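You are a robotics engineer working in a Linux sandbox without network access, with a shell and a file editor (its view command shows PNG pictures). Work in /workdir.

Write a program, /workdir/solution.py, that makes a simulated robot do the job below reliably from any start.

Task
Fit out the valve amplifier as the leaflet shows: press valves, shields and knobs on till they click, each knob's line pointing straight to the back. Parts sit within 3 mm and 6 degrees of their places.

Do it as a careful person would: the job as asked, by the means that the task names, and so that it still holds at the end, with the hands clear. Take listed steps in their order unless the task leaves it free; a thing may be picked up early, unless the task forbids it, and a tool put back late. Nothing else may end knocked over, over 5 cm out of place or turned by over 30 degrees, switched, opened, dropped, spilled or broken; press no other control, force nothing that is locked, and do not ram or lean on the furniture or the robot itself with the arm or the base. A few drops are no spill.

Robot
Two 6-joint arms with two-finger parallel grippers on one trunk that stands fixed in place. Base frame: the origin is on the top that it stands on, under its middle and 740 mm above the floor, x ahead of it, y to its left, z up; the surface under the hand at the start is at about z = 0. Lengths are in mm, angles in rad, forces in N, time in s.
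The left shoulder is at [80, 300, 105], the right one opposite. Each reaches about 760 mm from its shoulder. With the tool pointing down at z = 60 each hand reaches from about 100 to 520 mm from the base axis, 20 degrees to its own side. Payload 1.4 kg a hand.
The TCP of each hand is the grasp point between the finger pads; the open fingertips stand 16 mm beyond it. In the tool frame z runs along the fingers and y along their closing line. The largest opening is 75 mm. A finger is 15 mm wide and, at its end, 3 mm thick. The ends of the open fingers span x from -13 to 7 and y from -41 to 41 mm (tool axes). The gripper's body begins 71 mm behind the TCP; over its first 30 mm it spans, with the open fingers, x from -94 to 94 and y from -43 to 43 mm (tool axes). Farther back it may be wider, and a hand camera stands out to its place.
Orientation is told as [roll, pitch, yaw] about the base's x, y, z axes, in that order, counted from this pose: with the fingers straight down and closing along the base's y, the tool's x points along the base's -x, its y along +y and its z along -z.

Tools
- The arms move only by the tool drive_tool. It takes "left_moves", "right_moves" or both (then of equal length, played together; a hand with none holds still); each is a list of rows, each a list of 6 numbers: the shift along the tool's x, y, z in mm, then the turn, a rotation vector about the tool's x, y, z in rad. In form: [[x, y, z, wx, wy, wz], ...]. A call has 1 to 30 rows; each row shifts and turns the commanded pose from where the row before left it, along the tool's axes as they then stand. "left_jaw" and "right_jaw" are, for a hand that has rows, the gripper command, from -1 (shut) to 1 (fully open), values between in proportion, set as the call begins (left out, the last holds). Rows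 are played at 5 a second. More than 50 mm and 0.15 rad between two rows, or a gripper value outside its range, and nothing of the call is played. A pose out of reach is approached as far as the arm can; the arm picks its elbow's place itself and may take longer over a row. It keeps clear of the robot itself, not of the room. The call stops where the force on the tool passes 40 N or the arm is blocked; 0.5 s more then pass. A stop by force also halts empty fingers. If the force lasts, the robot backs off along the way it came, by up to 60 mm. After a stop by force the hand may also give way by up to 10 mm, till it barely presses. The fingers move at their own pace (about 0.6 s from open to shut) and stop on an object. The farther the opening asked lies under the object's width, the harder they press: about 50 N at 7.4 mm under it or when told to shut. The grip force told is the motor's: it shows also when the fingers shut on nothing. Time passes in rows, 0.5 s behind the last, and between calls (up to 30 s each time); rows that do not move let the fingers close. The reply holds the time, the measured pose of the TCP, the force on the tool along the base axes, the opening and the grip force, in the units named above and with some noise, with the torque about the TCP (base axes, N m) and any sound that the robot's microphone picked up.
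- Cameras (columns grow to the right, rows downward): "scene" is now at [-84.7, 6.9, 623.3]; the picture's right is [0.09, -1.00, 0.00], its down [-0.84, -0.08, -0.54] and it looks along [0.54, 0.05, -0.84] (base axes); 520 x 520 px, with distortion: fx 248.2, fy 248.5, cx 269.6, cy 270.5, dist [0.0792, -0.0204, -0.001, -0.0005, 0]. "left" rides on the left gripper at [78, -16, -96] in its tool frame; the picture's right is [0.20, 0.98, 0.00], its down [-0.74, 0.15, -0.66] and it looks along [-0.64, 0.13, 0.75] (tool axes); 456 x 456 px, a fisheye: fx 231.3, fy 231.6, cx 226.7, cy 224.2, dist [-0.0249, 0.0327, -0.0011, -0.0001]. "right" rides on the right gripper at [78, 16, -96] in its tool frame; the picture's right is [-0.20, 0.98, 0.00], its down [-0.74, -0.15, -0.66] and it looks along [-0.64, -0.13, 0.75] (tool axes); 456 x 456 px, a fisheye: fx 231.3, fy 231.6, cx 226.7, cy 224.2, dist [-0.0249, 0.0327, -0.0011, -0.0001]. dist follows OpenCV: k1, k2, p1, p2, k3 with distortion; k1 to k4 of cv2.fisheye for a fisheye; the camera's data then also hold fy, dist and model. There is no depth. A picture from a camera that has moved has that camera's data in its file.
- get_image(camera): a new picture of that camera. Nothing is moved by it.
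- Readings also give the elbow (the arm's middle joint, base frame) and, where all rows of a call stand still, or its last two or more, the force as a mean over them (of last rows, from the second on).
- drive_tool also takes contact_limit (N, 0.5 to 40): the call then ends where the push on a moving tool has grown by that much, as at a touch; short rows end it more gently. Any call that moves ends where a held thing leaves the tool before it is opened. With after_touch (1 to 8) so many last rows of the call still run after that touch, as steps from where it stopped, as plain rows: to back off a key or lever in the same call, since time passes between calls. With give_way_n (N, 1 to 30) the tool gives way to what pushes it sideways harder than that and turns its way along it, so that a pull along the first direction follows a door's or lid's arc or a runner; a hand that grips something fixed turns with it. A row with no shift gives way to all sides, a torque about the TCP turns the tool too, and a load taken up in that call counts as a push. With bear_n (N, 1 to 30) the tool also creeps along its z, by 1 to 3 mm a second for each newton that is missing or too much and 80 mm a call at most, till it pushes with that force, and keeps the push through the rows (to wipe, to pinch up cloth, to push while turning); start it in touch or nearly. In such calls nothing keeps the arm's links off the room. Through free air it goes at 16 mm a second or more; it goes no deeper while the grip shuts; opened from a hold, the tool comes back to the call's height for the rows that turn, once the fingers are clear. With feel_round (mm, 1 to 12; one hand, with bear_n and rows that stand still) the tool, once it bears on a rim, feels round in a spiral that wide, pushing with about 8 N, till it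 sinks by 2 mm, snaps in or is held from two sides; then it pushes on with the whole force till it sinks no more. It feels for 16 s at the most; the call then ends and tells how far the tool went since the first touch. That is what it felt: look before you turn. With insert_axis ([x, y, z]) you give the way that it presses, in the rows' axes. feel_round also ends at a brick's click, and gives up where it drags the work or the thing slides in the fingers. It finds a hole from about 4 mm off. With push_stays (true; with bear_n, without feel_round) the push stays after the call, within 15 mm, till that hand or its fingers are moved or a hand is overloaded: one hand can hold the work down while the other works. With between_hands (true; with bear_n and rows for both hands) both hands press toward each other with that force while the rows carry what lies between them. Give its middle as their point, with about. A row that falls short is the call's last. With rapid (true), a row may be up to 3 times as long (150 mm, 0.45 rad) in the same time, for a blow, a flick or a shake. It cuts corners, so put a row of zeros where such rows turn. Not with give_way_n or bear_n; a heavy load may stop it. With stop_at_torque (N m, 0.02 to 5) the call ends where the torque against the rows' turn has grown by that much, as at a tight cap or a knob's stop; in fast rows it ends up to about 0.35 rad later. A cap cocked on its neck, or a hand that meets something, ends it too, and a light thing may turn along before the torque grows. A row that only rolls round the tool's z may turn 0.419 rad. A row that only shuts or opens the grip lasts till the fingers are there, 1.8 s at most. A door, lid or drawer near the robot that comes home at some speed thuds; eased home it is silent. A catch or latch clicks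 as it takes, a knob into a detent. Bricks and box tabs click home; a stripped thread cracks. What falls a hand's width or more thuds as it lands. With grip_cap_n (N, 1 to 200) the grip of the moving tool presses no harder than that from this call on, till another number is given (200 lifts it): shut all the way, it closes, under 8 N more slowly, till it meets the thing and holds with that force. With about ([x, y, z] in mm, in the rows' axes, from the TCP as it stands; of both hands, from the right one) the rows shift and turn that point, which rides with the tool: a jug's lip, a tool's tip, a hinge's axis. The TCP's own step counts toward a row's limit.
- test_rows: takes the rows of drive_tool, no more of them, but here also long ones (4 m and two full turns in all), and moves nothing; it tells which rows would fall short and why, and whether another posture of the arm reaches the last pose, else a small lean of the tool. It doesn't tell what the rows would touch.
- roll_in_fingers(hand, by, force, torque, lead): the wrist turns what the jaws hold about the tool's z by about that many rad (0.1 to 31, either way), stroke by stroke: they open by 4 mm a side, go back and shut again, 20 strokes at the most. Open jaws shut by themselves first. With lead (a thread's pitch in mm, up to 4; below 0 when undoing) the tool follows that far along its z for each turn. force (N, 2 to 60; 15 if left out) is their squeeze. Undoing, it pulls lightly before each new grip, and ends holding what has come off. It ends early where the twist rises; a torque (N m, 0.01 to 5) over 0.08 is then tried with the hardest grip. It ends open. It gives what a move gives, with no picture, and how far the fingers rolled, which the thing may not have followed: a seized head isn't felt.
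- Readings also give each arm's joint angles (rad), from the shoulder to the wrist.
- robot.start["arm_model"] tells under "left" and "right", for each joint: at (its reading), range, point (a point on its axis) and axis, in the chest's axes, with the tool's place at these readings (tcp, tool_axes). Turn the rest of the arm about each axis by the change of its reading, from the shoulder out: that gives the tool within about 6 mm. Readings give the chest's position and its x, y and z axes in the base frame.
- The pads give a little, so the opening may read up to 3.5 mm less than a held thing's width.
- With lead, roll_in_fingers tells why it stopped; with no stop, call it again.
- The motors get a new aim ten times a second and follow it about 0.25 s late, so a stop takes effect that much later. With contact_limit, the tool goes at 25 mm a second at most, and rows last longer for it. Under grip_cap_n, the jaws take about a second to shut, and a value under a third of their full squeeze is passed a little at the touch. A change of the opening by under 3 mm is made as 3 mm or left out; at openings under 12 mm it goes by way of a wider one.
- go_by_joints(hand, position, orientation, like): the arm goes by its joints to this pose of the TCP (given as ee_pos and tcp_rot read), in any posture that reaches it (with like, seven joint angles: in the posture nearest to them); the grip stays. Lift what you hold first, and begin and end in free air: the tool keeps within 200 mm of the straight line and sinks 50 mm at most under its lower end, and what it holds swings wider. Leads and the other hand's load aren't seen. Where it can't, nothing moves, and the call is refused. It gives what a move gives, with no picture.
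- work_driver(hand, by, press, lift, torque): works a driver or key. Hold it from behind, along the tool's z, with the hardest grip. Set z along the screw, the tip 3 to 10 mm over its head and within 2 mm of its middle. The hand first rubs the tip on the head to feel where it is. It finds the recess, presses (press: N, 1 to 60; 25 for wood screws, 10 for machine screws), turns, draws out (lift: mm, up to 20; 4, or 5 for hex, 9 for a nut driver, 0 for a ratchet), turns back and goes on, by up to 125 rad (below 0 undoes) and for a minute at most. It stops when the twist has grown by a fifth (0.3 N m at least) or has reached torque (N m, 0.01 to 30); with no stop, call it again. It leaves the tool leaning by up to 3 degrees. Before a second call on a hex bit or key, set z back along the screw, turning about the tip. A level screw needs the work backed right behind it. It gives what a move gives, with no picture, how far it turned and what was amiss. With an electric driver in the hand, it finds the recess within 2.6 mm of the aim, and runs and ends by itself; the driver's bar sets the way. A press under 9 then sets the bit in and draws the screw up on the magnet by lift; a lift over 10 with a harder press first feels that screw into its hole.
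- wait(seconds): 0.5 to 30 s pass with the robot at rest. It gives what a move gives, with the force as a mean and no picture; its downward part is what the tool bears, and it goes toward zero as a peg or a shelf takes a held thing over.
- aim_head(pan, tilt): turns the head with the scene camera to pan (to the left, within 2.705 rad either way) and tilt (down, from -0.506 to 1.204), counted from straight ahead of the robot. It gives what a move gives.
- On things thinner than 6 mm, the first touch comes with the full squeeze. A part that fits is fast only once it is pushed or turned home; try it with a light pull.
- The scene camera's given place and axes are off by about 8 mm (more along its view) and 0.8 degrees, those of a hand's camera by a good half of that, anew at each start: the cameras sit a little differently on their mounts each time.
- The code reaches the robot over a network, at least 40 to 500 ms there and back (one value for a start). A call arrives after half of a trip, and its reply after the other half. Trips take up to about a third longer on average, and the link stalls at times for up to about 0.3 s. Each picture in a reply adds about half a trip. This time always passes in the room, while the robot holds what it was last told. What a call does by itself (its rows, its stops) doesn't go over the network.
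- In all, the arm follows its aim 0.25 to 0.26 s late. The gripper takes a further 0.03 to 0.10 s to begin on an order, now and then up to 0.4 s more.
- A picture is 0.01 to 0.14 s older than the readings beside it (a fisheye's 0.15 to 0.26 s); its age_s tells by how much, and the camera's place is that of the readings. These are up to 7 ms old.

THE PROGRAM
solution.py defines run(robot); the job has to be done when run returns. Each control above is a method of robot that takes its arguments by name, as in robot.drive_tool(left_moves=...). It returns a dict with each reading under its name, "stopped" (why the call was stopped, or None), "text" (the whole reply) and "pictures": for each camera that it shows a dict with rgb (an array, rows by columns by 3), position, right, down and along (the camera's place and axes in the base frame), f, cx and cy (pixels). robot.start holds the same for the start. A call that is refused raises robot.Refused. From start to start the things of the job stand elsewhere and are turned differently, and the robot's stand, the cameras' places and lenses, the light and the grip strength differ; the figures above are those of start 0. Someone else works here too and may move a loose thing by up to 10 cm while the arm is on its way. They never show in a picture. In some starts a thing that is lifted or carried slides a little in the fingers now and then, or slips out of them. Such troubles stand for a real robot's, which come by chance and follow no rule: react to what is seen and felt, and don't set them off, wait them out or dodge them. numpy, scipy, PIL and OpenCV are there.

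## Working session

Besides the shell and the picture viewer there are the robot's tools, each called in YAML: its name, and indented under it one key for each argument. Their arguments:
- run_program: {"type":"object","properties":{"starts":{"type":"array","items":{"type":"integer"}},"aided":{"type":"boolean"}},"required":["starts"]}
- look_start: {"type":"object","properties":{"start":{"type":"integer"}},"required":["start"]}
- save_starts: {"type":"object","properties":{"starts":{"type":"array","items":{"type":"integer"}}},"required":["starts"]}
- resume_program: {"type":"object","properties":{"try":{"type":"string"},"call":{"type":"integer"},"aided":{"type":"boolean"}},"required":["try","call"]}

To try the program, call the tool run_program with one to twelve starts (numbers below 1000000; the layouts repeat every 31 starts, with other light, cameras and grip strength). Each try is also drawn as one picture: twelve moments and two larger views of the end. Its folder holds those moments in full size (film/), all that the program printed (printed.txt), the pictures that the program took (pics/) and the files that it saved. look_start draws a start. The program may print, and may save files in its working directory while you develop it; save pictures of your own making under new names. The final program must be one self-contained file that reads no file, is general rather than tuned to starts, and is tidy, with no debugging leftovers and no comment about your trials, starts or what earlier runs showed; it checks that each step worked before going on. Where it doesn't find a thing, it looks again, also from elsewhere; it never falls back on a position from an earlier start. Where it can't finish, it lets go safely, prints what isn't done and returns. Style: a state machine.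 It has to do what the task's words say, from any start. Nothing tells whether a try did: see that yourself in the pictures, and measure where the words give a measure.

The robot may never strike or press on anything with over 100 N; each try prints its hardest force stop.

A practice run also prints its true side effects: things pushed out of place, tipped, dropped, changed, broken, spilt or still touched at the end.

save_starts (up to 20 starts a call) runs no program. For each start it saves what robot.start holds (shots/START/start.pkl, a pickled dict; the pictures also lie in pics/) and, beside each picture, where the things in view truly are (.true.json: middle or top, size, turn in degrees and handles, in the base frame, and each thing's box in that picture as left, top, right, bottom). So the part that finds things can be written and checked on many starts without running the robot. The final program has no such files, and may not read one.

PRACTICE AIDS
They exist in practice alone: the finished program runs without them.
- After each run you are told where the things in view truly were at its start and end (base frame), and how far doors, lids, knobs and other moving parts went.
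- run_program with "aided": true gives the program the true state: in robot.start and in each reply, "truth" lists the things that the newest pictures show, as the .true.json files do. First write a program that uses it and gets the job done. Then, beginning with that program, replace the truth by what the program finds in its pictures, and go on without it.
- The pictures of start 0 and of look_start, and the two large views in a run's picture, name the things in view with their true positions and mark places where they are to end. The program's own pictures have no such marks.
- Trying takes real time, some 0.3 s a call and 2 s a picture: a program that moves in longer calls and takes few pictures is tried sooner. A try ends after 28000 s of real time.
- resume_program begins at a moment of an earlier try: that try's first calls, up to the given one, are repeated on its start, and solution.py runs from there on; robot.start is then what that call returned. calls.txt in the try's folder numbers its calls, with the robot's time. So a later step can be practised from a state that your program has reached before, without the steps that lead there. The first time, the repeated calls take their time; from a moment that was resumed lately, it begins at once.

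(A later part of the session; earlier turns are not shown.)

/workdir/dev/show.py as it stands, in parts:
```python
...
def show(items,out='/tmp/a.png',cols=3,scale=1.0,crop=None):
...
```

```bash
cd /workdir && cut -c1-200 src/b_amp.py | grep -v '^    "[A-Za-z0-9+/=]\{60,\}"' 
```

```text
# ---------------------------------------------------------------- the amplifier
# The world frame sits on the table under the middle of the chassis, x towards its back.

DECK = 55.0
LARGE_SOCKETS = [np.array([56.0, y, DECK + 12]) for y in (55, 0, -55)]
SMALL_SOCKETS = [np.array([0.0, y, DECK + 8]) for y in (55, 0, -55)]
SHAFTS = [np.array([-60.0, y, DECK + 16]) for y in (105, 35, -35, -105)]

# The lettering on the deck, one bit a cell, seen from above with the back at the top.
PRINT_CELL, PRINT_CORNER, PRINT_SHAPE = 0.5, np.array([48.0, 170.0]), (290, 680)
PRINT_BITS = (
    'c-rmU&uZgF9Kdm@G8rGts6EvSinWj6WiK|?TE~5j?Hf4cP=~mYf}y%B6}>xgA7NjhAR(xFaIF^z$p{sEizR%BOdU<-Ke0z!Y>?_6y8ONi*_~PT'
    'gJwn!URG<4gCGckAP9o~<JzmQ-OVUoe&I=OMK%3-;{B<q`f8||Rz;Z8_3!bC%GJfmB0u^NJX7y6(X7>wKFlQb=M5@QZPZEL=SQ0f8g#}uyjY{N'
    '#pSKWyX(sqyy)>_foi$YdV;w67?ZON8n<qrcz1K99(laHLsI_bdlRnijkn8>TXYg_mrtg2=oZ*hbA##|w3(vG7M-MMoEvTZgv#}MOg3oJNKyU;'
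    'jZ<`h@}qCY!l1Lj<b1vSuzfLed2fSS^NA-RCI3NrvqgP`X|zU(9M0UoUJgpv98aF+Kd9GU6xT-;?UxNIlE9@~RPCEGmHzeXRM2@L+>S6;5-s@V'
    '1wjx5K@bE%5ClOG1VIq=r6(A=oc_dz$0HF%hAu9DbwpG~#_>@_5H=_|9@^zOR2Xf1OSoRS#%bTsM0SbwGM_FQahNOgFKirDlT#{bI#ns9(|M$?'
    'r_(dXh)<C1+LOK&m|{LuzCEP_Y9;D3)l7f3xm1C0B0_D^r#^N3fYLlBA0T`h3<Ha(mZFH)ltpn(ist^z_k*XYo(Bz6)OoP2Fh$!tG~G#2#I;5g'
    '`Mz%l6E_daB`IoC+oEc$sGiTFSdzNwRodwf*T{uxTXdnQCWBURieB1w;5fG98u?z1MvAVMAEtZCZ&6EKqFR56I(bncMV+C)I;e)oKWxz&#){Gv'
    'oK=RI@AM6^Ik|b#*Qd{WJG53)lrTm6%L~nQpYjx;IhAON>PmY5yW2fw(7v1V=D#`-NK$Qc<PBGqX}mq<7253zeYbBIdC`4^?OLtf?Y{53hT$Cx'
    '?e*Gid7&C9>QGmdkAj}mv4kaA5F8=B_fJF)f}sCNl~R=%ea(GfMj!ZsD8^m(?M;(?nuAOVzU{&lmXTWQs53421`$aO7CmPlyf_;bM%g{BblB%k'
    'npVN(qbiHy4tw2AyC5nwGAQXVqt<m%^b?CBpJimd;GXhf2DL2~t#pc_?9m8L1{I55DY?p^>_b<gSoH54gnduV_t~5O1X=KX41ypCf*=TjAP9mW'
    '2!bF8f*=TjAP9mW2!f!0R^{|kW}?SgWkKJKwP{FAUsuV?M7b=LxUcG5vLB^_J<fc@5xpiF`)HIljp;D5wC$86X&52p-Twbsz|+3(Wl=k%L*^ka'
    'j1^LwTfN=HJ9>+Zo^}9rK1Y2!45SW=N<?Z}yBXXJ?w2UpiwZjW&KqP<=M!N+MQnv$SPcfXm*@|R1L(=wA9tDM_ZwI2hdyC(LFIH$w^OKfeUH%9'
    '^Zw-v=8tEiEb25=gWXdx{tP`|qUu4^i$<A+_->5!m_<9wJ>4xIMb~#r^uY3MZ$9d=GsIo+zcUX>;!1-^udMp+kNEZ&8Q=eE?LYm=$7UAwf0KgS'
    'E{j&vD<y3PeKMW<w>Jl#9i)R-qs%9f(Q$>E?4DL6I-JwpD~cynoGsqoP<=0YRjrOP_o?==)JDubSSpn@GfEiLQp7NR%^g4?2!bH!3-51D_+x+')
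# Patches of the print that are matched: x, y, half height, half width.
PATCHES = np.array(
    [(-9.6, y, 8, w) for y, w in ((140, 16), (122, 14), (104, 16))]
    + [(-9.6, y, 6, w) for y, w in ((-104, 16), (-122, 14), (-140, 16))]
    + [(31, y, 5, w) for y, w in ((55, 21), (0, 17), (-55, 17))]
    + [(-23, y, 5.5, 9) for y in (55, 0, -55)]
    + [(-83.5, y, 6, w) for y, w in ((105, 14), (35, 14), (-35, 19), (-105, 20))]
    + [p for _, y, _ in SHAFTS for p in ((-44.5, y, 5.5, 13), (-61, y + 16, 15, 5.5), (-61, y - 16, 15, 5.5))])


def deck_grid(pad=0):
    x, y = np.meshgrid(*(PRINT_CORNER[i] - PRINT_CELL * np.arange(-pad, PRINT_SHAPE[i] + pad) for i in (0, 1)),
                       indexing='ij')
    return np.stack([x, y, np.full_like(x, DECK)], -1)


def draw_print():
    bits = np.unpackbits(np.frombuffer(zlib.decompress(base64.b85decode(PRINT_BITS)), np.uint8))
    ink, grid = bits.reshape(PRINT_SHAPE).astype(float), deck_grid()
    for shaft in SHAFTS:
        for angle in np.arange(-135, 136, 27) * DEG:
            tick = np.abs((grid - shaft) @ turn(2, angle) - 17.5 * EX) / PRINT_CELL
            ink += np.clip(3.5 - tick[..., 0], 0, 1) * np.clip(1.3 - tick[..., 1], 0, 1)
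    return cv2.GaussianBlur(ink.astype(np.float32), (0, 0), 0.8)


PRINT = draw_print()


def peak(scores):
    """The best score of a table and its row and column, to a fraction of a cell."""
    _, best, _, (c, r) = cv2.minMaxLoc(scores)
    if not (0 < r < scores.shape[0] - 1 and 0 < c < scores.shape[1] - 1):
        return -1.0, np.zeros(2)
    vertex = [0.5 * (a - b) / min(a + b - 2 * best, -1e-9) for a, _, b in (scores[r - 1:r + 2, c], scores[r, c - 1:c + 2])]
    return best, np.array([r, c]) + vertex


def patch_scores(view, T, search):
    """For each patch in a view whose pose is about T: its place, and how well it fits at each shift up to search."""
    pad = int(search / PRINT_CELL)
    seen = sample(view.rgb[..., 1].astype(np.float32), view.project(deck_grid(pad), T), cv2.INTER_CUBIC)
    ink = cv2.GaussianBlur(PRINT, (0, 0), 1.5) if search > 5 else PRINT
    for patch in PATCHES:
        place = np.array([*patch[:2], DECK])
        if view.inside(view.project(place, T), 5):
            (r0, c0), (r1, c1) = (np.round((PRINT_CORNER - patch[:2] + s * patch[2:]) / PRINT_CELL).astype(int)
                                  for s in (-1, 1))
            yield place, cv2.matchTemplate(seen[r0:r1 + 2 * pad, c0:c1 + 2 * pad], ink[r0:r1, c0:c1], cv2.TM_CCOEFF_NORMED)


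def match_print(view, T, search):
    """The places on the deck and in the picture of the patches that are found."""
    places, pixels = [], []
    for place, scores in patch_scores(view, T, search):
        score, at = peak(scores)
        if score > 0.55:
            places.append(place)
            pixels.append(view.project(place - [*(at * PRINT_CELL - search), 0], T))
    return np.reshape(places, (-1, 3)), np.reshape(pixels, (-1, 2))


def print_shift(view, search=60):
    """The shift of a roughly known camera that most patches agree on."""
    votes = np.zeros((int(2 * search / PRINT_CELL) + 1,) * 2, np.float32)
    for _, scores in patch_scores(view, view.T, search):
        votes += cv2.dilate((scores - 0.45).clip(0), np.ones((17, 17)))
    return np.array([*(peak(cv2.GaussianBlur(votes, (0, 0), 4))[1] * PRINT_CELL - search), 0])


def track_print(view, spread):
    """Refines a view's pose, known to the covariance spread, on the print.

    Gives the pose, the number of patches that agree with it and their information matrix."""
    prior, x = np.linalg.cholesky(np.linalg.inv(spread)).T, np.zeros(6)
    doubt = np.sqrt(np.trace(spread[3:, 3:]) + 200 ** 2 * np.trace(spread[:3, :3]))
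    if doubt > 5:
        x[3:] = print_shift(view) @ view.T[:3, :3]
    for search, slack in ((14, 4.0), (7, 1.5), (3, 0.5), (2, 0.3))[0 if doubt > 5 else 1 if doubt > 1.5 else 2:]:
        places, pixels = match_print(view, nudged(view.T, x), search)
        if len(places) < 3:
            return view.T, 0, np.zeros((6, 6))

        def misfit(x):
            return (view.project(places, nudged(view.T, x)) - pixels) / slack

        for _ in range(8):
            error = misfit(x)
            slope = np.stack([(misfit(x + d) - error).ravel() / 1e-5 for d in 1e-5 * np.eye(6)], 1)
            weight = np.repeat(1 / (1 + np.square(error).sum(1) / 2), 2)
            information = slope.T @ (weight[:, None] * slope)
            x = x - np.linalg.solve(information + prior.T @ prior, slope.T @ (weight * error.ravel()) + prior.T @ prior @ x)
    return nudged(view.T, x), int((norm(error) * slack < 0.8).sum()), information


def locate_amplifier(view):
    """The world frame in the base frame, from the red deck in a view of the scene camera, or None."""
    cell = 4.0
    x, y = np.meshgrid(np.arange(60, 560, cell), np.arange(-440, 440, cell), indexing='ij')
    grid = np.stack([x, y, np.full_like(x, DECK)], -1)
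    r, g, b = np.moveaxis(sample(view.rgb, view.project(grid)).astype(np.float32) + 4, -1, 0)
    redness = np.log(r * b / g ** 2)
    red = ((redness > 0.5 * np.percentile(redness, 95)) & (r > 1.3 * g)).astype(np.float32)
    u, v = np.meshgrid(np.arange(-140, 141, cell), np.arange(-210, 211, cell), indexing='ij')
    found = []
    for yaw in np.arange(-30, 31, 3) * DEG:
        a, c = np.moveaxis(np.stack([u, v], -1) @ turn(2, yaw)[:2, :2], -1, 0)
        deck, front = (np.abs(a) < 95) & (np.abs(c) < 170), (a > -135) & (a < -95) & (np.abs(c) < 170)
        model = np.where(deck, 1.0 * ((a < 10) | (np.abs(c) < 80)), np.where(front, 0, -1.5)).astype(np.float32)
        score, at = peak(cv2.matchTemplate(red, model, cv2.TM_CCORR))
        found.append((score / model.clip(0).sum(), yaw, *(grid[0, 0, :2] + [140, 210] + cell * at)))
    score, yaw, x, y = max(found)
    return pose(turn(2, yaw), [x, y, 0]) if score > 0.4 else None


# ---------------------------------------------------------------- calibration

class Calibration:
    """Where an arm's hand truly is for given readings; learnt from pictures of the print.

    Its values: joint offsets, sag per unit of gravity torque, backlash, camera mount and the pose of the base."""
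    MEAN = np.concatenate([np.zeros(6), np.array([0, 0.04, 0.04, 0.24, 0.6, 0.16]) * DEG,
                           np.array([0.17, 0.03, 0.03, 0.03, 0.07, 0.07]) * DEG, np.zeros(12)])
    SPREAD = np.concatenate([np.array([0.8, 0.8, 0.8, 2.5, 1.2, 1.5]) * DEG, np.array([0.01, 0.03, 0.04, 0.1, 0.15, 0.1]) * DEG,
                             np.full(6, 0.02 * DEG), [0.5 * DEG] * 3, [4.0] * 3, [0.8 * DEG] * 2, [3 * DEG, 15, 15, 3]])
    NOISE = np.diag(np.square([0.08 * DEG] * 3 + [0.3] * 3))

    def __init__(self, side, base):
        self.nominal_mount, self.nominal_base = camera_mount(side), base
        self.values, self.covariance = self.MEAN.copy(), np.diag(self.SPREAD ** 2)
        self.samples = []

    @property
    def mount(self):
        return nudged(self.nominal_mount, self.values[18:24])

    @property
    def base(self):
        return nudged(self.nominal_base, self.values[24:])

    def joint_error(self, q, slack):
        v = self.values
        return v[:6] + v[6:12] * gravity_torque(links(q)) - v[12:18] * slack

    def frames(self, q, slack=0.0):
        return self.base @ links(q + self.joint_error(q, slack))

    def readings_for(self, T, slack=0.0):
        true = solve_joints(inv(self.base) @ T)
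        return true - self.joint_error(true - self.joint_error(true, slack), slack)

    def camera(self, q, slack):
        """The camera's pose, and how it turns and shifts, in its own axes, with each of the values."""
        frames = self.frames(q, slack)
        T, base, torque = frames[6] @ self.mount, self.base, gravity_torque(links(q))
        by_joints = np.roll(jacobian(frames, T[:3, 3]), 3, 0)
        by_base = np.block([[base[:3, :3], np.zeros((3, 3))],
                            [np.cross(base[:3, :3].T, T[:3, 3] - base[:3, 3]).T, base[:3, :3]]])
        own = np.kron(np.eye(2), T[:3, :3].T)
        return T, np.hstack([own @ by_joints, own @ by_joints * torque, -own @ by_joints * slack, np.eye(6), own @ by_base])

    def learn(self, q, slack, T, information):
        weight = np.linalg.inv(np.linalg.inv(information + 1e-4 * np.eye(6)) + self.NOISE)
        self.samples = self.samples[:20] + self.samples[20:][-40:] + [(q, slack, T, weight)]
        for _ in range(3 if len(self.samples) < 8 else 1):
            normal, pull = np.diag(self.SPREAD ** -2), (self.MEAN - self.values) / self.SPREAD ** 2
            for k, (q, slack, T, weight) in enumerate(self.samples):
                model, slope = self.camera(q, slack)
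                gap = inv(model) @ T
                error = np.concatenate([rotvec(gap[:3, :3]), gap[:3, 3]])
                if 5 < len(self.samples) != k + 1:
                    weight = weight / (1 + error @ weight @ error / 30)
                normal, pull = normal + slope.T @ weight @ slope, pull + slope.T @ weight @ error
            self.covariance = np.linalg.inv(normal)
            self.values = self.values + self.covariance @ pull
```

```bash
cd /workdir && cat src/c_space.py src/d_arm.py
```

```text
# ---------------------------------------------------------------- free space

def spheres(radius, *spans):
    """Spheres (x, y, z, radius) on a grid; each span is a number or (first, last, count)."""
    axes = [np.linspace(*span) if isinstance(span, tuple) else [span] for span in spans]
    return np.stack(np.meshgrid(*axes, [radius]), -1).reshape(-1, 4)


# A finger's slices along the tool's z: z, back edge, thickness.
FINGER_SLICES = [(14, -10, 4), (10, -15, 5), (5, -19, 6), (0, -23, 7), (-6, -27, 9), (-13, -33, 11), (-21, -39, 14),
                 (-31, -48, 18), (-43, -58, 23)]
FINGER = np.concatenate([spheres(t / 2, (5 - t / 2, back + t / 2, 4), t / 2, z) for z, back, t in FINGER_SLICES])
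PALM = np.concatenate([spheres(16, (-12, -88, 4), (-32, 32, 4), -67), spheres(32, -44, 0, (-95, -170, 4)),
                       spheres(18, -82, 0, -90)])
# Spheres that ride on the links, by link.
LINK_SPHERES = {0: spheres(48, (0, 20, 2), 0, (45, 105, 2)), 1: spheres(42, 0, 0, (50, 264, 6)),
                2: np.concatenate([spheres(36, (20, 200, 6), 0, 58), spheres(42, 245, 0, 60)]),
                3: np.concatenate([spheres(35, 74, 0, (0, 70, 3)), spheres(35, 35, 0, 45)])}


def hand_spheres(side, opening):
    finger = FINGER + [0, opening / 2, 0, 0]
    slider = spheres(15, (-10, -55, 3), opening / 2 + 12, -62)
    camera = np.concatenate([spheres(21, 82, -17 * side, -104), spheres(10, (55, -5, 5), -8 * side, -114)])
    return np.concatenate([finger, finger * [1, -1, 1, 1], slider, slider * [1, -1, 1, 1], PALM, camera])


class Box:
    def __init__(self, T, half):
        self.T, self.half, self.centre, self.reach = T, np.asarray(half, float), T[:3, 3], norm(np.asarray(half))

    def distance(self, X):
        d = np.abs((X - self.centre) @ self.T[:3, :3]) - self.half
        return norm(np.maximum(d, 0)) + np.minimum(d.max(-1), 0)


def block(low, high):
    return Box(pose(p=np.add(low, high) / 2), np.subtract(high, low) / 2)


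class Rod:
    def __init__(self, start, end, radius):
        self.centre, self.axis, self.half = np.add(start, end) / 2, unit(np.subtract(end, start)), norm(np.subtract(end, start)) / 2
        self.radius, self.reach = radius, np.hypot(self.half, radius)

    def distance(self, X):
        d = X - self.centre
        along = d @ self.axis
        out, over = np.sqrt(np.maximum(np.square(d).sum(-1) - along ** 2, 0)) - self.radius, np.abs(along) - self.half
        return np.hypot(np.maximum(out, 0), np.maximum(over, 0)) + np.minimum(np.maximum(out, over), 0)


class Cluster:
    def __init__(self, balls):
        self.points, self.radii, self.centre = balls[:, :3], balls[:, 3], balls[:, :3].mean(0)
        self.reach = (norm(self.points - self.centre) + self.radii).max()

    def distance(self, X):
        square = np.square(X).sum(1)[:, None] - 2 * X @ self.points.T + np.square(self.points).sum(1)
        return (np.sqrt(square.clip(0)) - self.radii).min(1)


def gaps(X, radii, obstacles, far=30.0):
    """How far each of the spheres with centres X (..., 3) stays from the obstacles and the table, up to far."""
    flat, radii = X.reshape(-1, 3), np.broadcast_to(radii, X.shape[:-1]).ravel()
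    gap, square = np.minimum(flat[:, 2] - radii, far), np.square(flat).sum(1)
    low, high = flat.min(0), flat.max(0)
    for obstacle in obstacles:
        c = obstacle.centre
        if norm(c - c.clip(low, high)) < obstacle.reach + far + 50:
            near = np.flatnonzero(square - 2 * flat @ c + c @ c < np.square(far + radii + obstacle.reach))
            gap[near] = np.minimum(gap[near], obstacle.distance(flat[near]) - radii[near])
    return gap.reshape(X.shape[:-1])


# What the hand must stay clear of on its own arm, by link; None is the frame of the base.
OWN_BODY = {None: [block([-60, -96, -10], [37, 96, 55])],
            0: [Rod([-10, 0, 0], [-10, 0, 120], 55)],
            1: [Rod([0, -26, 0], [0, 26, 0], 44), Rod([0, 0, 0], [0, 0, 264], 33)]}
AMPLIFIER = [block([-97, -171, 0], [96, 171, DECK]), block([-110, -171, 10], [-90, 171, 45]),
             block([13, 88, DECK], [87, 160, 113]), block([13, -160, DECK], [87, -88, 113]),
             *(Rod(p * [1, 1, 0], p, r) for r, places in ((17.5, LARGE_SOCKETS), (12.5, SMALL_SOCKETS), (6, SHAFTS))
               for p in places)]
LEAFLET = Box(pose(turn(1, 19 * DEG), [266, 0, 130]), [6, 210, 146])


class Space:
    """The room for one arm, with its present opening and load, among a list of obstacles."""

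    def __init__(self, arm, obstacles, opening=None, load=None):
        self.arm, self.obstacles = arm, obstacles
        self.hand = hand_spheres(arm.side, arm.opening if opening is None else opening)
        if load is not None:
            self.hand = np.concatenate([self.hand, load])

    def gaps(self, q):
        """The gaps of the hand's spheres, and the least room that is left otherwise, for joint angles (n, 6)."""
        frames = self.arm.cal.frames(q)
        hand, wrist = apply(frames[:, 6], self.hand[:, :3]), apply(frames[:, 3], LINK_SPHERES[3][:, :3])
        room = np.where(joint_margin(q) > 0.04, 30.0, -30.0)
        for link in (1, 2, 3):
            balls = LINK_SPHERES[link]
            room = np.minimum(room, gaps(apply(frames[:, link], balls[:, :3]), balls[:, 3], self.obstacles).min(1))
        outer = self.hand[:, 3] > 3.2
        X, radii = np.concatenate([hand[:, outer], wrist], 1), np.concatenate([self.hand[outer, 3], LINK_SPHERES[3][:, 3]])
        for link, solids in OWN_BODY.items():
            local = apply(inv(self.arm.cal.base if link is None else frames[:, link]), X)
            for solid in solids:
                room = np.minimum(room, 4 * ((solid.distance(local) - radii).min(1) - 5))
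        return gaps(hand, self.hand[:, 3], self.obstacles), room

    def clearance(self, q):
        hand, room = self.gaps(q)
        return np.minimum(hand.min(1), room)

    def route(self, start, goal, rng, margin=14.0):
        """Joint angles from start to goal with straight, clear ways between them, or None."""
        ends = np.array([start, goal])
        at_ends = self.clearance(ends)

        def free(q):
            wanted = (at_ends - 0.5 + 0.08 * travel(q[:, None] - ends)).min(1).clip(max=margin)
            return self.clearance(q) > wanted

        def open_way(a, b):
            q = np.linspace(a, b, int(travel(b - a) / 14) + 2)
            return free(q[len(q) // 8::4]).all() and free(q).all()

        if open_way(start, goal):
            return [start, goal]
        trees = [[start]], [[goal]]
        for attempt in range(400):
            spread = min(0.25 + attempt / 100, 1.0) * np.array([0.5, 0.6, 0.6, 1, 0.7, 0.7])
            side = attempt % 2
            centre = trees[side][rng.integers(len(trees[side]))][-1] if attempt % 6 > 3 else \
                start + rng.uniform(-0.1, 1.1) * (goal - start)
            choices = centre + spread * (rng.normal(size=(6, 6)) - [0, 0.5, 0.5, 0, 0, 0])
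            for q in choices[free(choices)][:1]:
                nearest = [min(tree, key=lambda way: travel(way[-1] - q)) for tree in trees]
                linked = [open_way(way[-1], q) for way in nearest]
                if all(linked):
                    return shortened(nearest[0] + [q] + nearest[1][::-1], open_way, rng)
                for tree, way, reached in zip(trees, nearest, linked):
                    if reached:
                        tree.append(way + [q])
        return None


def travel(dq):
    """About how far the hand moves, in mm, for a change of the joint angles."""
    return norm(dq * [400, 400, 400, 250, 180, 130])


def shortened(way, open_way, rng):
    for _ in range(12):
        if len(way) < 3:
            break
        i, j = np.sort(rng.choice(len(way) - 1, 2, replace=False))
        a, b = (way[k] + rng.choice([end, rng.random()]) * (way[k + 1] - way[k]) for k, end in ((i, 0), (j, 1)))
        if open_way(a, b):
            way = way[:i + 1] + [a, b] + way[j + 1:]
            way = way[:1] + [q for before, q in zip(way, way[1:]) if travel(q - before) > 1e-6]
    return way


# ---------------------------------------------------------------- the arms

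class Setback(Exception):
    """A step did not work; the state machine looks again and tries anew."""


class Arm:
    """One arm: its readings, its command, and moves that make up for the friction in its joints."""
    STIFFNESS = np.array([80, 80, 80, 10, 10, 10.0])

    def __init__(self, robot, name, world):
        self.robot, self.name, self.side = robot, name, SIDE[name]
        self.root = pose(p=[60, 300 * self.side, 0])
        self.cal = Calibration(self.side, inv(world) @ self.root)
        self.slack, self.q = np.zeros(6), self.joints_in(robot.start)
        self.note(robot.start)
        self.command = self.q
        self.correction = np.eye(4)

    def joints_in(self, reply):
        R = Rotation.from_euler('xyz', reply[self.name + '_tcp_rot']).as_matrix() @ DOWN
        return solve_joints(inv(self.root) @ pose(R, reply[self.name + '_ee_pos']))

    def pass_through(self, q):
        self.slack, self.q = (self.slack + (q - self.q) / Calibration.MEAN[12:18]).clip(-1, 1), q

    def note(self, reply):
        self.reply = reply
        self.pass_through(self.joints_in(reply))
        self.opening = reply[self.name + '_width']
        self.force = np.array(reply.get(self.name + '_mean force', reply[self.name + '_ft_force']))

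    @property
    def T(self):
        return self.correction @ self.cal.frames(self.q, self.slack)[6]

    def readings_for(self, T, slack=0.0):
        return self.cal.readings_for(inv(self.correction) @ T, slack)

    @staticmethod
    def friction(q):
        """How far each joint stays behind its command when it moves up, and when it moves down."""
        torque = gravity_torque(links(q))
        width = [6, 5, 1, 12, 9, 11.5] + np.abs(torque) * [0, 1.8, 3.1, 6, 12, 0]
        return 1e-3 * (np.array([width, -width]) - torque * [0, 0.3, 0.5, 1, 7, 0])

    def look(self):
        """A picture of the hand's camera; where the print shows, it corrects the pose and the calibration."""
        picture = self.robot.get_image(camera=self.name)['pictures'][self.name]
        T, slope = self.cal.camera(self.q, self.slack)
        view = View(picture, T)
        tracked, view.patches, information = track_print(view, slope @ self.cal.covariance @ slope.T + self.cal.NOISE)
        if view.patches >= 8:
            self.cal.learn(self.q, self.slack, tracked, information)
        if view.patches >= 5:
            view.T = tracked
            self.correction = tracked @ inv(self.cal.camera(self.q, self.slack)[0])
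        view.arm, view.opening, view.tool = self, self.opening, view.T @ inv(self.cal.mount)
        return view

    def rows(self, commands):
        """Rows that lead through joint commands, in whole tenths of a mm and mrad, and the command that they end at."""
        aim, rows = links(self.command)[6], []
        for goal in links(np.reshape(commands, (-1, 6)))[:, 6]:
            step = inv(aim) @ goal
            shift, spin = step[:3, 3].round(1), rotvec(step[:3, :3]).round(3)
            rows.append([*map(float, shift), *map(float, spin)])
            aim = aim @ pose(rot(spin), shift)
        return rows, solve_joints(aim)

    def play(self, commands, still=0, opening=None, **options):
        """Plays joint commands as rows; gives the reason if the call was stopped."""
        rows, last = self.rows(commands)
        options[self.name + '_moves'] = rows + [[0.0] * 6] * still
        if opening is not None:
            options[self.name + '_jaw'] = float(np.clip(opening / 37.5 - 1, -1, 1))
        reply = self.robot.drive_tool(**options)
        stopped = reply['stopped'] or ('out of reach' if 'out of reach' in reply['text'] else None)
        if len(commands) > 3 and not stopped:
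            self.pass_through(self.joints_in(reply) + commands[-4] - commands[-1])
        self.note(reply)
        self.command = self.q if stopped else last
        return stopped

    def commands_along(self, way, pace):
        """Commands at most pace mm apart that take the joints along a way, each leading by its friction."""
        way, steps = [self.q, *way[1:]], []
        for a, b in zip(way, way[1:]):
            turning = norm((b - a)[[0, 4, 5]]) + abs((b - a)[1:4].sum())
            count = int(max(travel(b - a) / pace, turning / 0.09)) + 1
            steps += list(np.linspace(a, b, count + 1)[1:])
        lead, commands = self.command - self.q, []
        for a, b in zip([self.q] + steps, steps):
            lead = lead + (np.where(b > a, *self.friction(b)) - lead) * np.minimum(np.abs(b - a) / 0.003, 1) ** 2
            commands.append(b + lead)
        return self.within_row_limits(commands)

    def within_row_limits(self, commands):
        steps = []
        for a, b, row in zip([self.command] + commands, commands, np.array(self.rows(commands)[0])):
            steps += list(np.linspace(a, b, int(max(norm(row[:3]) / 45, norm(row[3:]) / 0.135)) + 2)[1:])
        return steps

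    def can_follow(self, way):
        commands = self.commands_along(way, 30)
        picked = commands[::-1][::len(commands) // 30 + 1][::-1]
        return 'short' not in self.robot.test_rows(**{self.name + '_moves': self.rows(picked)[0]})['text']

    def follow(self, way, pace=30, still=1, **options):
        commands = self.commands_along(way, pace)
        if travel(way[-1] - self.q) > 150:
            self.correction = np.eye(4)
        for first in range(0, len(commands), 28):
            last = first + 28 >= len(commands)
            stopped = self.play(commands[first:first + 28], still * last, **options)
            if stopped:
                raise Setback(f'the {self.name} arm was stopped: {stopped}')

    def line(self, T, start=None):
        """Joint angles along the straight line of the tool to T."""
        start = self.T if start is None else start
        shift, spin = T[:3, 3] - start[:3, 3], rotvec(T[:3, :3] @ start[:3, :3].T)
        fractions = np.linspace(0, 1, int(max(norm(shift) / 8, norm(spin) / 0.06)) + 2)
        poses = np.array([pose(rot(f * spin) @ start[:3, :3], start[:3, 3] + f * shift) for f in fractions])
        q = self.readings_for(poses)
        return list(self.readings_for(poses, np.sign(q[-1] - q[-2])))

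    def settle(self, T, point=(0, 0, 0), within=0.4, tries=6):
        """Small moves till the given point of the tool is where the pose T has it; gives what is left, in mm."""
        for attempt in range(tries + 1):
            now = self.T
            miss = apply(T, point) - apply(now, point)
            twist = rotvec(T[:3, :3] @ now[:3, :3].T)
            if attempt == tries or norm(miss) < within and norm(twist) < 1.0 * DEG:
                return norm(miss)
            step = self.least_step(miss, twist, apply(now, point))
            lead, direction = self.command - self.q, np.sign(step)
            slack = self.cal.values[12:18] * (direction - self.slack) * np.abs(direction)
            wanted = direction * np.maximum(direction * lead, 0.75 * direction * np.where(step > 0, *self.friction(self.q)))
            command = self.q + step + slack + np.where(step == 0, lead, wanted)
            if self.play(self.within_row_limits([command]), still=1):
                raise Setback(f'the {self.name} arm was stopped on a small move')

    def least_step(self, miss, twist, point):
        """A joint step that mends the miss, using the joints that need not turn back where they suffice."""
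        slope = jacobian(self.cal.frames(self.q, self.slack), point) * np.repeat([1, 15], 3)[:, None]
        friction = self.friction(self.q)[0]
        wanted, lead = np.concatenate([miss, 15 * twist]), (self.command - self.q) / friction
        options = []
        for used in np.ndindex(*[2] * 6):
            used = slope * used
            step = np.linalg.solve(used.T @ used + 10 * np.eye(6), used.T @ wanted)
            doubt = np.abs(np.sign(step)) * (0.04 + 0.1 * (1 - np.sign(step) * lead).clip(0, 2)) * friction * norm(slope.T)
            options.append((np.square(slope @ step - wanted).sum() + 0.3 * np.square(doubt).sum(), list(step)))
        return np.array(min(options)[1])

    def push_offset(self, point, force):
        """The lead of the joints that makes a point of the tool push with a force."""
        return force @ jacobian(self.cal.frames(self.q), apply(self.T, point))[:3] / 1000 / self.STIFFNESS

    def grip(self, opening, force=200):
        return self.play([], still=1, opening=opening, grip_cap_n=force)

    def solids(self):
        frames, hand = self.cal.frames(self.q), hand_spheres(self.side, self.opening)
        groups = [(frames[link], balls) for link, balls in LINK_SPHERES.items()] + [(frames[6], hand)]
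        return [Cluster(np.column_stack([apply(T, balls[:, :3]), balls[:, 3]])) for T, balls in groups]
```

```bash
cd /workdir && cat dev/x_common.py dev/x1.py build.py dev/lib.py dev/show.py
```

```text
import pickle, time
np.set_printoptions(precision=2, suppress=True, linewidth=200)
KIND = {'small preamp valve': (10.5, 58), 'power valve': (16, 85), 'rectifier valve': (19, 89), 'valve shield': (14, 62), 'control knob': (13.5, 18)}
class Lab:
    def __init__(s, robot):
        s.robot = robot; s.rng = np.random.default_rng(0); s.log = []
        p = robot.start['pictures']['scene']
        s.world = locate_amplifier(View(p, given_pose(p)))
        s.arms = {h: Arm(robot, h, s.world) for h in SIDE}
        s.amp = np.round((s.world[:3, 3] - [35, 0, 0]) / 50) * 50 + [35, 0, 0]
        s.things = []
        s.truth(robot.start['truth'])
        s.fixed = AMPLIFIER + [LEAFLET, Rod(apply(inv(s.world), [-15, 0, 0]), apply(inv(s.world), [-85, 0, 620]), 45)]
        get = robot.get_image
        def spy(camera):
            r = get(camera=camera); s.last = r; return r
        robot.get_image = spy
    def truth(s, L):
        for t in L:
            if t['name'] in KIND or 'board' in t['name']:
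                c = np.array(t['centre']) - s.amp
                if not any(o['name'] == t['name'] and norm(o['c'] - c) < 12 for o in s.things): s.things.append(dict(t, c=c))
    def obstacles(s, arm, but=None):
        O = list(s.fixed)
        for t in s.things:
            if t is but: continue
            if 'board' in t['name']: O.append(block(t['c'] * [1, 1, 0] - [80, 95, 0], t['c'] * [1, 1, 0] + [80, 95, 9.5]))
            else:
                r, l = KIND[t['name']]
                O.append(Rod(t['c'] - l / 2 * EZ, t['c'] + l / 2 * EZ, r) if t['tilt'] < 10 else Rod(t['c'] - r * EZ, t['c'] + r * EZ, max(r, l / 2)))
        return O + [o for a in s.arms.values() if a is not arm for o in a.solids()]
    def look(s, arm, tag=''):
        v = arm.look(); s.truth(s.last.get('truth', [])) if tag == 'cal' else None
        s.log.append(dict(pic=s.last['pictures'][arm.name], T=v.T, tool=v.tool, mount=arm.cal.mount, opening=arm.opening, cam=arm.name, tag=tag, truth=s.last.get('truth'), patches=v.patches, q=arm.q))
        return v
    def go(s, arm, q, load=None, but=None, **kw):
        for k in range(4):
            way = Space(arm, s.obstacles(arm, but), load=load).route(arm.q, q, s.rng)
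            if way is None: print('NO ROUTE'); continue
            if arm.can_follow(way):
                arm.follow(way, **kw); return True
            print('REFUSED')
        return False
    def views(s, arm, target, n=300, near=(150, 240), look=None, up=(0.55, 1.0)):
        r = s.rng; el = np.arcsin(r.uniform(*up, n)); az = r.uniform(-np.pi, np.pi, n) if look is None else look + r.uniform(-.4, .4, n)
        d = np.stack([np.cos(el) * np.cos(az), np.cos(el) * np.sin(az), np.sin(el)], -1)
        eye = target + d * r.uniform(*near, n)[:, None]
        T = np.array([pose(frame_along(-k) @ turn(2, r.uniform(-np.pi, np.pi)) @ rot([-r.uniform(.15, .5), r.uniform(-.25, .25), 0]), e) for k, e in zip(d, eye)]) @ inv(arm.cal.mount)
        q = arm.readings_for(T); q = q[joint_margin(q) > .08]
        return q[Space(arm, s.obstacles(arm)).clearance(q) > 25] if len(q) else q
    def calibrate(s, arm, n=12):
        Q = s.views(arm, np.array([-25, 0, DECK]), 2500, near=(190, 260)); print(len(Q), 'views'); done = [arm.q]
        for k in range(n):
            score = norm(Q[:, None] - np.array(done)).min(1) - .15 * norm(Q - arm.q) if k else -norm(Q - arm.q)
            q = Q[score.argmax()]; done.append(q)
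            if s.go(arm, q, still=3):
                T = arm.T; v = s.look(arm, 'cal'); print('cal', v.patches, norm(v.tool[:3, 3] - T[:3, 3]).round(2), end='; ')
        v = arm.cal.values; print('\noff', v[:6] / DEG, 'mount', v[18:21] / DEG, v[21:24], 'base', v[24:27] / DEG)
    def park(s, arm):
        s.go(arm, solve_joints(pose(tool_axes(.3 * arm.side, .4), [230, 70 * arm.side, 220])))
    def say(s, arm, tag, ref=None):
        r = arm.reply; T = arm.T
        extra = [l for l in r['text'].split('\n') if not l.startswith(('left_', 'right_', 'time', 'chest', 'head', 'left joints', 'right joints'))]
        print(tag, 'p', T[:3, 3] if ref is None else T[:3, 3] - ref[:3, 3], '' if ref is None else rotvec(T[:3, :3] @ ref[:3, :3].T) / DEG, 'F', arm.force, 'lead', ((arm.command - arm.q) * 1e3).round(), 'w', arm.opening, r[arm.name + '_gripper_force'], r['stopped'] or '', extra)
        s.log.append(dict(tag=tag, r={k: v for k, v in r.items()}, q=arm.q, cmd=arm.command, T=T, arm=arm.name))
    def plan(s, arm, t, foot_at, hs, tilts, depth=0., lift=30):
        r, l = KIND[t['name']]; foot = t['c'] - l / 2 * EZ
        sp = Space(arm, s.obstacles(arm, t), opening=2 * r + 16)
        psi = np.arange(-180, 180, 10) * DEG; best = None
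        for h in hs:
            for phi in tilts:
                G = pose(tool_axes(psi, phi * DEG), h * EZ) @ pose(p=[3, 0, -depth]); out = []
                for f in (foot, foot_at):
                    T = moved(G, f); Ts = np.array([T, moved(T, lift * EZ), T @ pose(p=[0, 0, -(l - h) - 25])])
                    q = arm.readings_for(Ts); ok = joint_margin(q).min(0) > .07
                    c = np.full(len(psi), -99.)
                    if ok.any(): c[ok] = sp.clearance(q[:, ok].reshape(-1, 6)).reshape(3, -1).min(0).clip(max=10) - 2 * norm(q[0, ok, 4:])
                    out.append((c.max(), T[c.argmax()]))
                score = min(out[0][0], out[1][0]) - abs(phi - 10) * .05
                if best is None or score > best[0]: best = (score, h, phi, out[0][1], out[1][1])
        print('PLAN', t['name'], best[:3])
        return best[1:]
    def save(s): pickle.dump(s.log, open('log.pkl', 'wb'))
def transfer(L, arm, t, seat, hs, lift, mode, grip=35, offset=(0, 0, 0), depth=0., yaw=None):
    other = [a for a in L.arms.values() if a is not arm][0]
    r, l = KIND[t['name']]
    h, phi, G, P = L.plan(arm, t, seat, hs, (0, 10, 20, 30, 40), depth, lift)
    foot = inv(G) @ pose(p=t['c'] - l / 2 * EZ)
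    pre = G @ pose(p=[0, 0, -(l - h) - 25])
    assert L.go(arm, arm.readings_for(pre), opening=2 * r + 16, still=3); L.look(arm, 'pre')
    arm.follow(arm.line(G), pace=12); L.say(arm, 'at', G); print(arm.settle(G)); L.say(arm, 'settled', G)
    L.look(arm, 'open'); arm.grip(0, grip); L.say(arm, 'grip', G); L.look(arm, 'gripped')
    arm.follow(arm.line(moved(G, 30 * EZ)), pace=8); L.say(arm, 'lifted', G)
    load = np.column_stack([apply(foot, spheres(r, 0, 0, (.6 * r, l - .6 * r, 5))[:, :3]), [r] * 5])
    P = moved(P, offset); hover = moved(P, lift * EZ)
    L.go(arm, arm.readings_for(moved(hover, 15 * EZ)), load=load, but=t); L.things = [o for o in L.things if o is not t]
    arm.follow(arm.line(hover), pace=8, still=3); L.say(arm, 'hover', hover); L.look(arm, 'hover0'); L.say(arm, 'seen', hover)
    print(arm.settle(hover, foot[:3, 3])); L.say(arm, 'settled', hover); L.look(arm, 'hover'); L.say(arm, 'seen', hover)
    side = False
    arm.follow(arm.line(moved(P, 5 * EZ)), pace=4); L.say(arm, f'down', P)
    L.look(arm, 'down'); trim = np.zeros(6)
    for f in (5, 8, 12, 16, 20, 24, 28, 32, 35):
        target = arm.readings_for(moved(P, (arm.T[2, 3] - P[2, 3]) * EZ), arm.slack)
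        trim += 0.7 * (target - arm.q)
        st = arm.play(list(np.linspace(arm.command, target + trim + arm.push_offset(foot[:3, 3], -f * EZ), 3)[1:]), still=2); L.say(arm, f'push {f}', P)
        if st or 'click' in arm.reply['text']: break
    L.look(arm, 'pushing')
    print([(x['centre'] - L.amp, x['tilt'], x['yaw']) for x in L.last['truth'] if x['name'] == t['name'] and norm((x['centre'] - L.amp - seat)[:2]) < 20])
    arm.play(list(np.linspace(arm.command, arm.q, 5)[1:]), still=1); L.say(arm, 'relaxed', P)
    L.look(arm, 'pressed')
    print([(x['centre'] - L.amp, x['tilt'], x['yaw']) for x in L.last['truth'] if x['name'] == t['name'] and norm((x['centre'] - L.amp - seat)[:2]) < 20])
    arm.grip(2 * r + 16); L.say(arm, 'open', P)
    arm.follow(arm.line(arm.T @ pose(p=[0, 0, -(l - h) - 25])), pace=12); L.say(arm, 'back', P); L.look(arm, 'after')
    L.things.append(dict(t, c=seat + l / 2 * EZ))
    if side: L.park(other)

def run(robot):
    L = Lab(robot); A, B = L.arms['left'], L.arms['right']
    try:
        L.park(A); L.park(B)
        for a in (A, B): L.calibrate(a); L.park(a); L.look(a, 'cal')
        of = lambda n: sorted([t for t in L.things if n in t['name'] and t['tilt'] == 0 and abs(t['c'][1]) > 180], key=lambda t: abs(t['c'][1]))
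        transfer(L, A, of('rectifier')[0], LARGE_SOCKETS[0] - 11 * EZ, (60, 68), 22, 'plain')
        transfer(L, A, of('power')[0], LARGE_SOCKETS[2] - 11 * EZ, (60, 68), 22, 'bear', grip=200, offset=(2, 0, 0))
        transfer(L, A, of('preamp')[0], SMALL_SOCKETS[2] - 7 * EZ, (40, 44), 18, 'plain')
        L.park(A)
        transfer(L, B, of('shield')[0], SMALL_SOCKETS[2] - 6 * EZ, (48, 52), 66, 'plain')
        transfer(L, B, of('knob')[0], SHAFTS[3] - 12 * EZ, (12,), 20, 'plain', depth=9)
    except Exception:
        import traceback; print(traceback.format_exc())
    L.save()
import glob,sys
parts=[open(f).read() for f in sorted(glob.glob('/workdir/src/[a-x]_*.py'))]
for f in sys.argv[1:]: parts.append(open(f).read())
open('/workdir/solution.py','w').write(''.join(parts))
compile(''.join(parts),'solution.py','exec')
import glob,pickle,sys,json,time
for f in sorted(glob.glob('/workdir/src/[a-x]_*.py')): exec(compile(open(f).read(),f,'exec'))
np.set_printoptions(precision=2,suppress=True,linewidth=200)
import pickle,sys,numpy as np
from PIL import Image,ImageDraw
def show(items,out='/tmp/a.png',cols=3,scale=1.0,crop=None):
    ims=[]
    for lab,rgb in items:
        im=Image.fromarray(np.asarray(rgb).astype(np.uint8))
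        if crop: im=im.crop(crop)
        im=im.resize((int(im.width*scale),int(im.height*scale)),Image.LANCZOS);ImageDraw.Draw(im).text((3,3),str(lab),fill=(255,255,0));ims.append(im)
    w=max(i.width for i in ims);h=max(i.height for i in ims);M=Image.new('RGB',(w*cols,h*((len(ims)+cols-1)//cols)))
    for i,im in enumerate(ims):M.paste(im,(i%cols*w,i//cols*h))
    M.save(out)
```

View /workdir/start0/pics/000_scene.png

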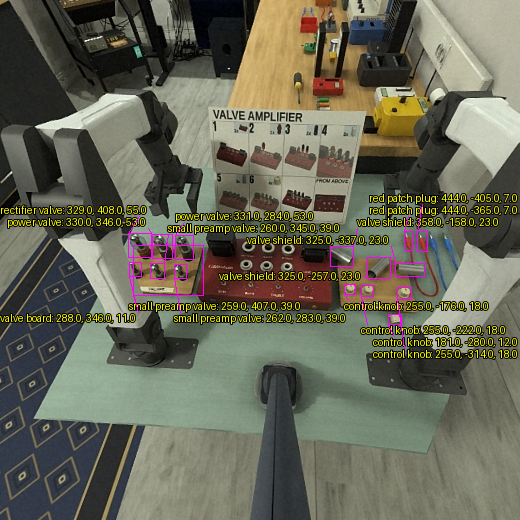

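```bash
cd /workdir && python3 lst.py | head -70; ls runs; cat lst.py
```

```text
0: knb(181,-280,12 y-76 t98) VB(288,346,11 y-89 t0) shd(325,-337,23 y-178 t90) shd(325,-257,23 y-138 t90) shd(358,-158,23 y143 t90)  knb4pow2rec1pre3VB1shd3
1: pre(176,492,10 y-69 t91) pre(194,372,16 y179 t112) VB(285,345,11 y-90 t0) shd(308,-168,23 y128 t90) shd(327,-245,40 y-90 t0) shd(424,-330,14 y140 t90)  knb4pow2rec1pre3VB1shd3
2: pre(173,257,19 y44 t91) VB(239,193,11 y-90 t0) shd(286,-467,23 y-126 t90) shd(294,-288,14 y84 t90) shd(317,-406,23 y108 t89)  knb4pow2rec1pre3VB1shd3
3: pre(142,427,10 y1 t91) VB(285,345,11 y-90 t0) shd(354,-155,23 y-126 t90) shd(358,-239,23 y111 t89) shd(369,-328,22 y-50 t106)  knb4pow2rec1pre3VB1shd3
4: knb(197,-399,15 y61 t33) pre(210,329,19 y40 t91) VB(276,242,11 y-91 t0) shd(312,-273,23 y-171 t90) shd(327,-407,40 y-90 t0) shd(440,-351,14 y-170 t90)  knb4pow2rec1pre3VB1shd3
5: pre(147,256,10 y0 t91) VB(285,245,11 y-90 t0) shd(320,-329,23 y-40 t90) shd(359,-407,23 y-37 t90) shd(373,-300,22 y-3 t75)  knb3pow2rec1pre3VB1shd3
6: pre(215,293,19 y25 t91) VB(285,245,11 y-90 t0) shd(122,-520,14 y-134 t90) shd(339,-411,23 y62 t89) shd(354,-303,23 y42 t91)  knb4pow2rec1pre3VB1shd3
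7: VB(285,245,11 y-90 t0) shd(301,-426,23 y20 t90) shd(331,-314,23 y40 t90) shd(398,-257,14 y-6 t90)  knb3pow2rec1pre2VB1shd3
8: pre(157,316,10 y32 t91) pre(190,292,15 y131 t77) VB(285,245,11 y-90 t0) shd(277,-432,23 y50 t90) shd(317,-262,23 y158 t90) shd(377,-318,21 y-2 t103)  knb3pow2rec1pre3VB1shd3
9: pre(143,251,16 y-140 t110) VB(235,195,11 y-90 t0) shd(260,-319,23 y-30 t90) shd(287,-471,23 y32 t90) shd(323,-402,21 y1 t76)  knb3pow2rec1pre3VB1shd3
10: pow(199,257,22 y-173 t78) pre(131,302,10 y-169 t91) VB(285,245,11 y-90 t0) shd(327,-345,40 y-90 t0) shd(335,-278,23 y-84 t90) shd(374,-398,21 y-58 t104)  knb3pow2rec1pre3VB1shd3
11: pre(176,425,10 y-173 t91) VB(288,338,11 y-91 t0) shd(326,-156,23 y128 t89) shd(349,-254,23 y-116 t91) shd(373,-310,21 y-57 t76)  knb4pow2rec1pre3VB1shd3
12: pre(150,324,10 y-129 t91) VB(285,345,11 y-90 t0) shd(327,-307,40 y-90 t0) shd(327,-245,40 y-90 t0) shd(357,-152,23 y52 t90)  knb4pow2rec1pre3VB1shd3
13: VB(279,339,11 y-88 t0) shd(327,-307,40 y-90 t0) shd(327,-245,40 y-90 t0) shd(327,-183,40 y-90 t0)  knb4pow2rec1pre2VB1shd3
14: VB(285,245,11 y-90 t0) shd(321,-334,23 y47 t90) shd(327,-283,40 y-90 t0) shd(350,-390,23 y-75 t90)  knb3pow2rec1pre3VB1shd3
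15: knb(197,-365,15 y-146 t34) VB(285,295,11 y-90 t0) shd(327,-357,40 y-90 t0) shd(354,-292,23 y-44 t90) shd(412,-364,14 y-2 t90)  knb4pow2rec1pre2VB1shd3
16: VB(286,288,11 y-91 t0) shd(329,-385,23 y177 t90) shd(355,-334,23 y68 t90) shd(375,-194,18 y63 t99)  knb4pow2rec1pre3VB1shd3
17: pre(156,221,10 y48 t91) pre(163,331,10 y14 t89) VB(281,247,11 y-92 t0) shd(246,-268,23 y-44 t91) shd(312,-263,23 y13 t89) shd(327,-345,40 y-90 t0)  knb3pow2rec1pre3VB1shd3
18: VB(285,245,11 y-90 t0) shd(327,-345,40 y-90 t0) shd(336,-385,23 y126 t90) shd(391,-239,14 y-100 t90)  knb4pow2rec1pre3VB1shd3
19: VB(285,245,11 y-90 t0) shd(227,-455,14 y-87 t90) shd(327,-345,40 y-90 t0) shd(358,-431,23 y21 t91)  knb3pow2rec1pre3VB1shd3
20: pre(222,398,19 y4 t89) VB(284,344,11 y-94 t0) shd(313,-169,23 y154 t91) shd(327,-245,40 y-90 t0) shd(334,-290,23 y147 t90)  knb4pow2rec1pre3VB1shd3
21: VB(285,345,11 y-90 t0) shd(345,-165,23 y77 t90) shd(348,-308,23 y-29 t90) shd(360,-230,23 y45 t90)  knb4pow2rec1pre3VB1shd3
22: knb(195,-273,14 y-31 t28) VB(286,340,11 y-93 t0) shd(327,-307,40 y-90 t0) shd(327,-245,40 y-90 t0) shd(327,-183,40 y-90 t0)  knb4pow2rec1pre3VB1shd3
23: pre(148,200,10 y-137 t91) VB(285,245,11 y-90 t0) shd(203,-457,14 y-116 t90) shd(293,-426,23 y62 t90) shd(327,-301,23 y-67 t90)  knb4pow2rec1pre3VB1shd3
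24: VB(285,345,11 y-90 t0) shd(334,-329,23 y148 t91) shd(349,-270,23 y121 t89) shd(352,-165,23 y130 t89)  knb4pow2rec1pre2VB1shd3
25: VB(285,345,11 y-90 t0) shd(176,-344,14 y-167 t90) shd(320,-256,23 y65 t90) shd(324,-169,23 y-82 t90)  knb4pow2rec1pre2VB1shd3
26: pre(130,284,10 y153 t91) VB(235,195,11 y-90 t0) shd(251,-476,23 y18 t90) shd(252,-306,23 y5 t90) shd(431,-337,14 y-3 t90)  knb4pow2rec1pre3VB1shd3
27: VB(280,249,11 y-90 t0) shd(307,-428,23 y-168 t90) shd(327,-345,40 y-90 t0) shd(345,-291,23 y96 t90)  knb3pow2rec1pre3VB1shd3
28: knb(195,-325,14 y-92 t27) shd(327,-183,40 y-90 t0) shd(350,-252,23 y-34 t90) shd(450,-304,14 y-171 t90)  knb4pow2rec1pre3shd3
29: pre(155,247,10 y-126 t89) VB(285,245,11 y-90 t0) shd(327,-407,40 y-90 t0) shd(340,-298,23 y113 t90) shd(379,-395,20 y-2 t78)  knb4pow2rec1pre3VB1shd3
30: VB(281,249,11 y-95 t0) shd(299,-272,23 y156 t91) shd(343,-389,23 y56 t91) shd(365,-304,23 y-125 t89)  knb3pow2rec1pre2VB1shd3
{'power valve', 'rectifier valve', 'small preamp valve', 'knob board', 'red patch plug', 'control knob', 'valve shield', 'amplifier leaflet', 'red patch lead', 'blue patch lead', 'valve board'}
003_start10
004_start0
005_start0
006_start13
007_start5
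007_start9
008_start15
008_start3
008_start8
009_start22
010_start22
011_start22
012_start22
013_start22
014_start22
015_start22
016_start22
import json,sys
short={'small preamp valve':'pre','valve shield':'shd','power valve':'pow','rectifier valve':'rec','control knob':'knb','valve board':'VB'}
names=set()
for i in range(31):
    T={}
    for c in ['scene','left','right']:
        for t in json.load(open(f'shots/{i}/pics/000_{c}.true.json'))['things']:
            T[(t['name'],tuple(t['centre']))]=t
            names.add(t['name'])
    s=f'{i}: '
    cnt={}
    for k in sorted(T):
        t=T[k]
        if t['name'] in short:
            cnt[short[t['name']]]=cnt.get(short[t['name']],0)+1
            if t['tilt']!=0 or t['name']=='valve board' or (t['name']=='valve shield'):
                s+=f"{short[t['name']]}({t['centre'][0]:.0f},{t['centre'][1]:.0f},{t['centre'][2]:.0f} y{t['yaw']:.0f} t{t['tilt']}) "
    print(s,''.join(f'{k}{v}' for k,v in cnt.items()))
print(names)
```

```bash
cd /workdir && cat > /tmp/v.py <<'E'
import pickle,sys
sys.path.insert(0,'dev')
from show import show
L=pickle.load(open('runs/010_start22/log.pkl','rb'))
P=[e for e in L if 'pic' in e and e['tag']!='cal']
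print([e['tag'] for e in P])
S=[e for e in P if e['tag'] in('open','hover','down')]
show([(e['tag'],e['pic']['rgb']) for e in S[:15]],'/tmp/a.png',cols=3,scale=1)
E
python3 /tmp/v.py
```

```text
['pre', 'open', 'gripped', 'hover0', 'hover', 'down', 'pushing', 'pressed', 'after', 'pre', 'open', 'gripped', 'hover0', 'hover', 'down', 'pushing', 'pressed', 'after', 'pre', 'open', 'gripped', 'hover0', 'hover', 'down', 'pushing', 'pressed', 'after', 'pre', 'open', 'gripped', 'hover0', 'hover', 'down', 'pushing', 'pressed', 'after', 'pre', 'open', 'gripped', 'hover0', 'hover', 'down', 'pushing', 'pressed', 'after']
```

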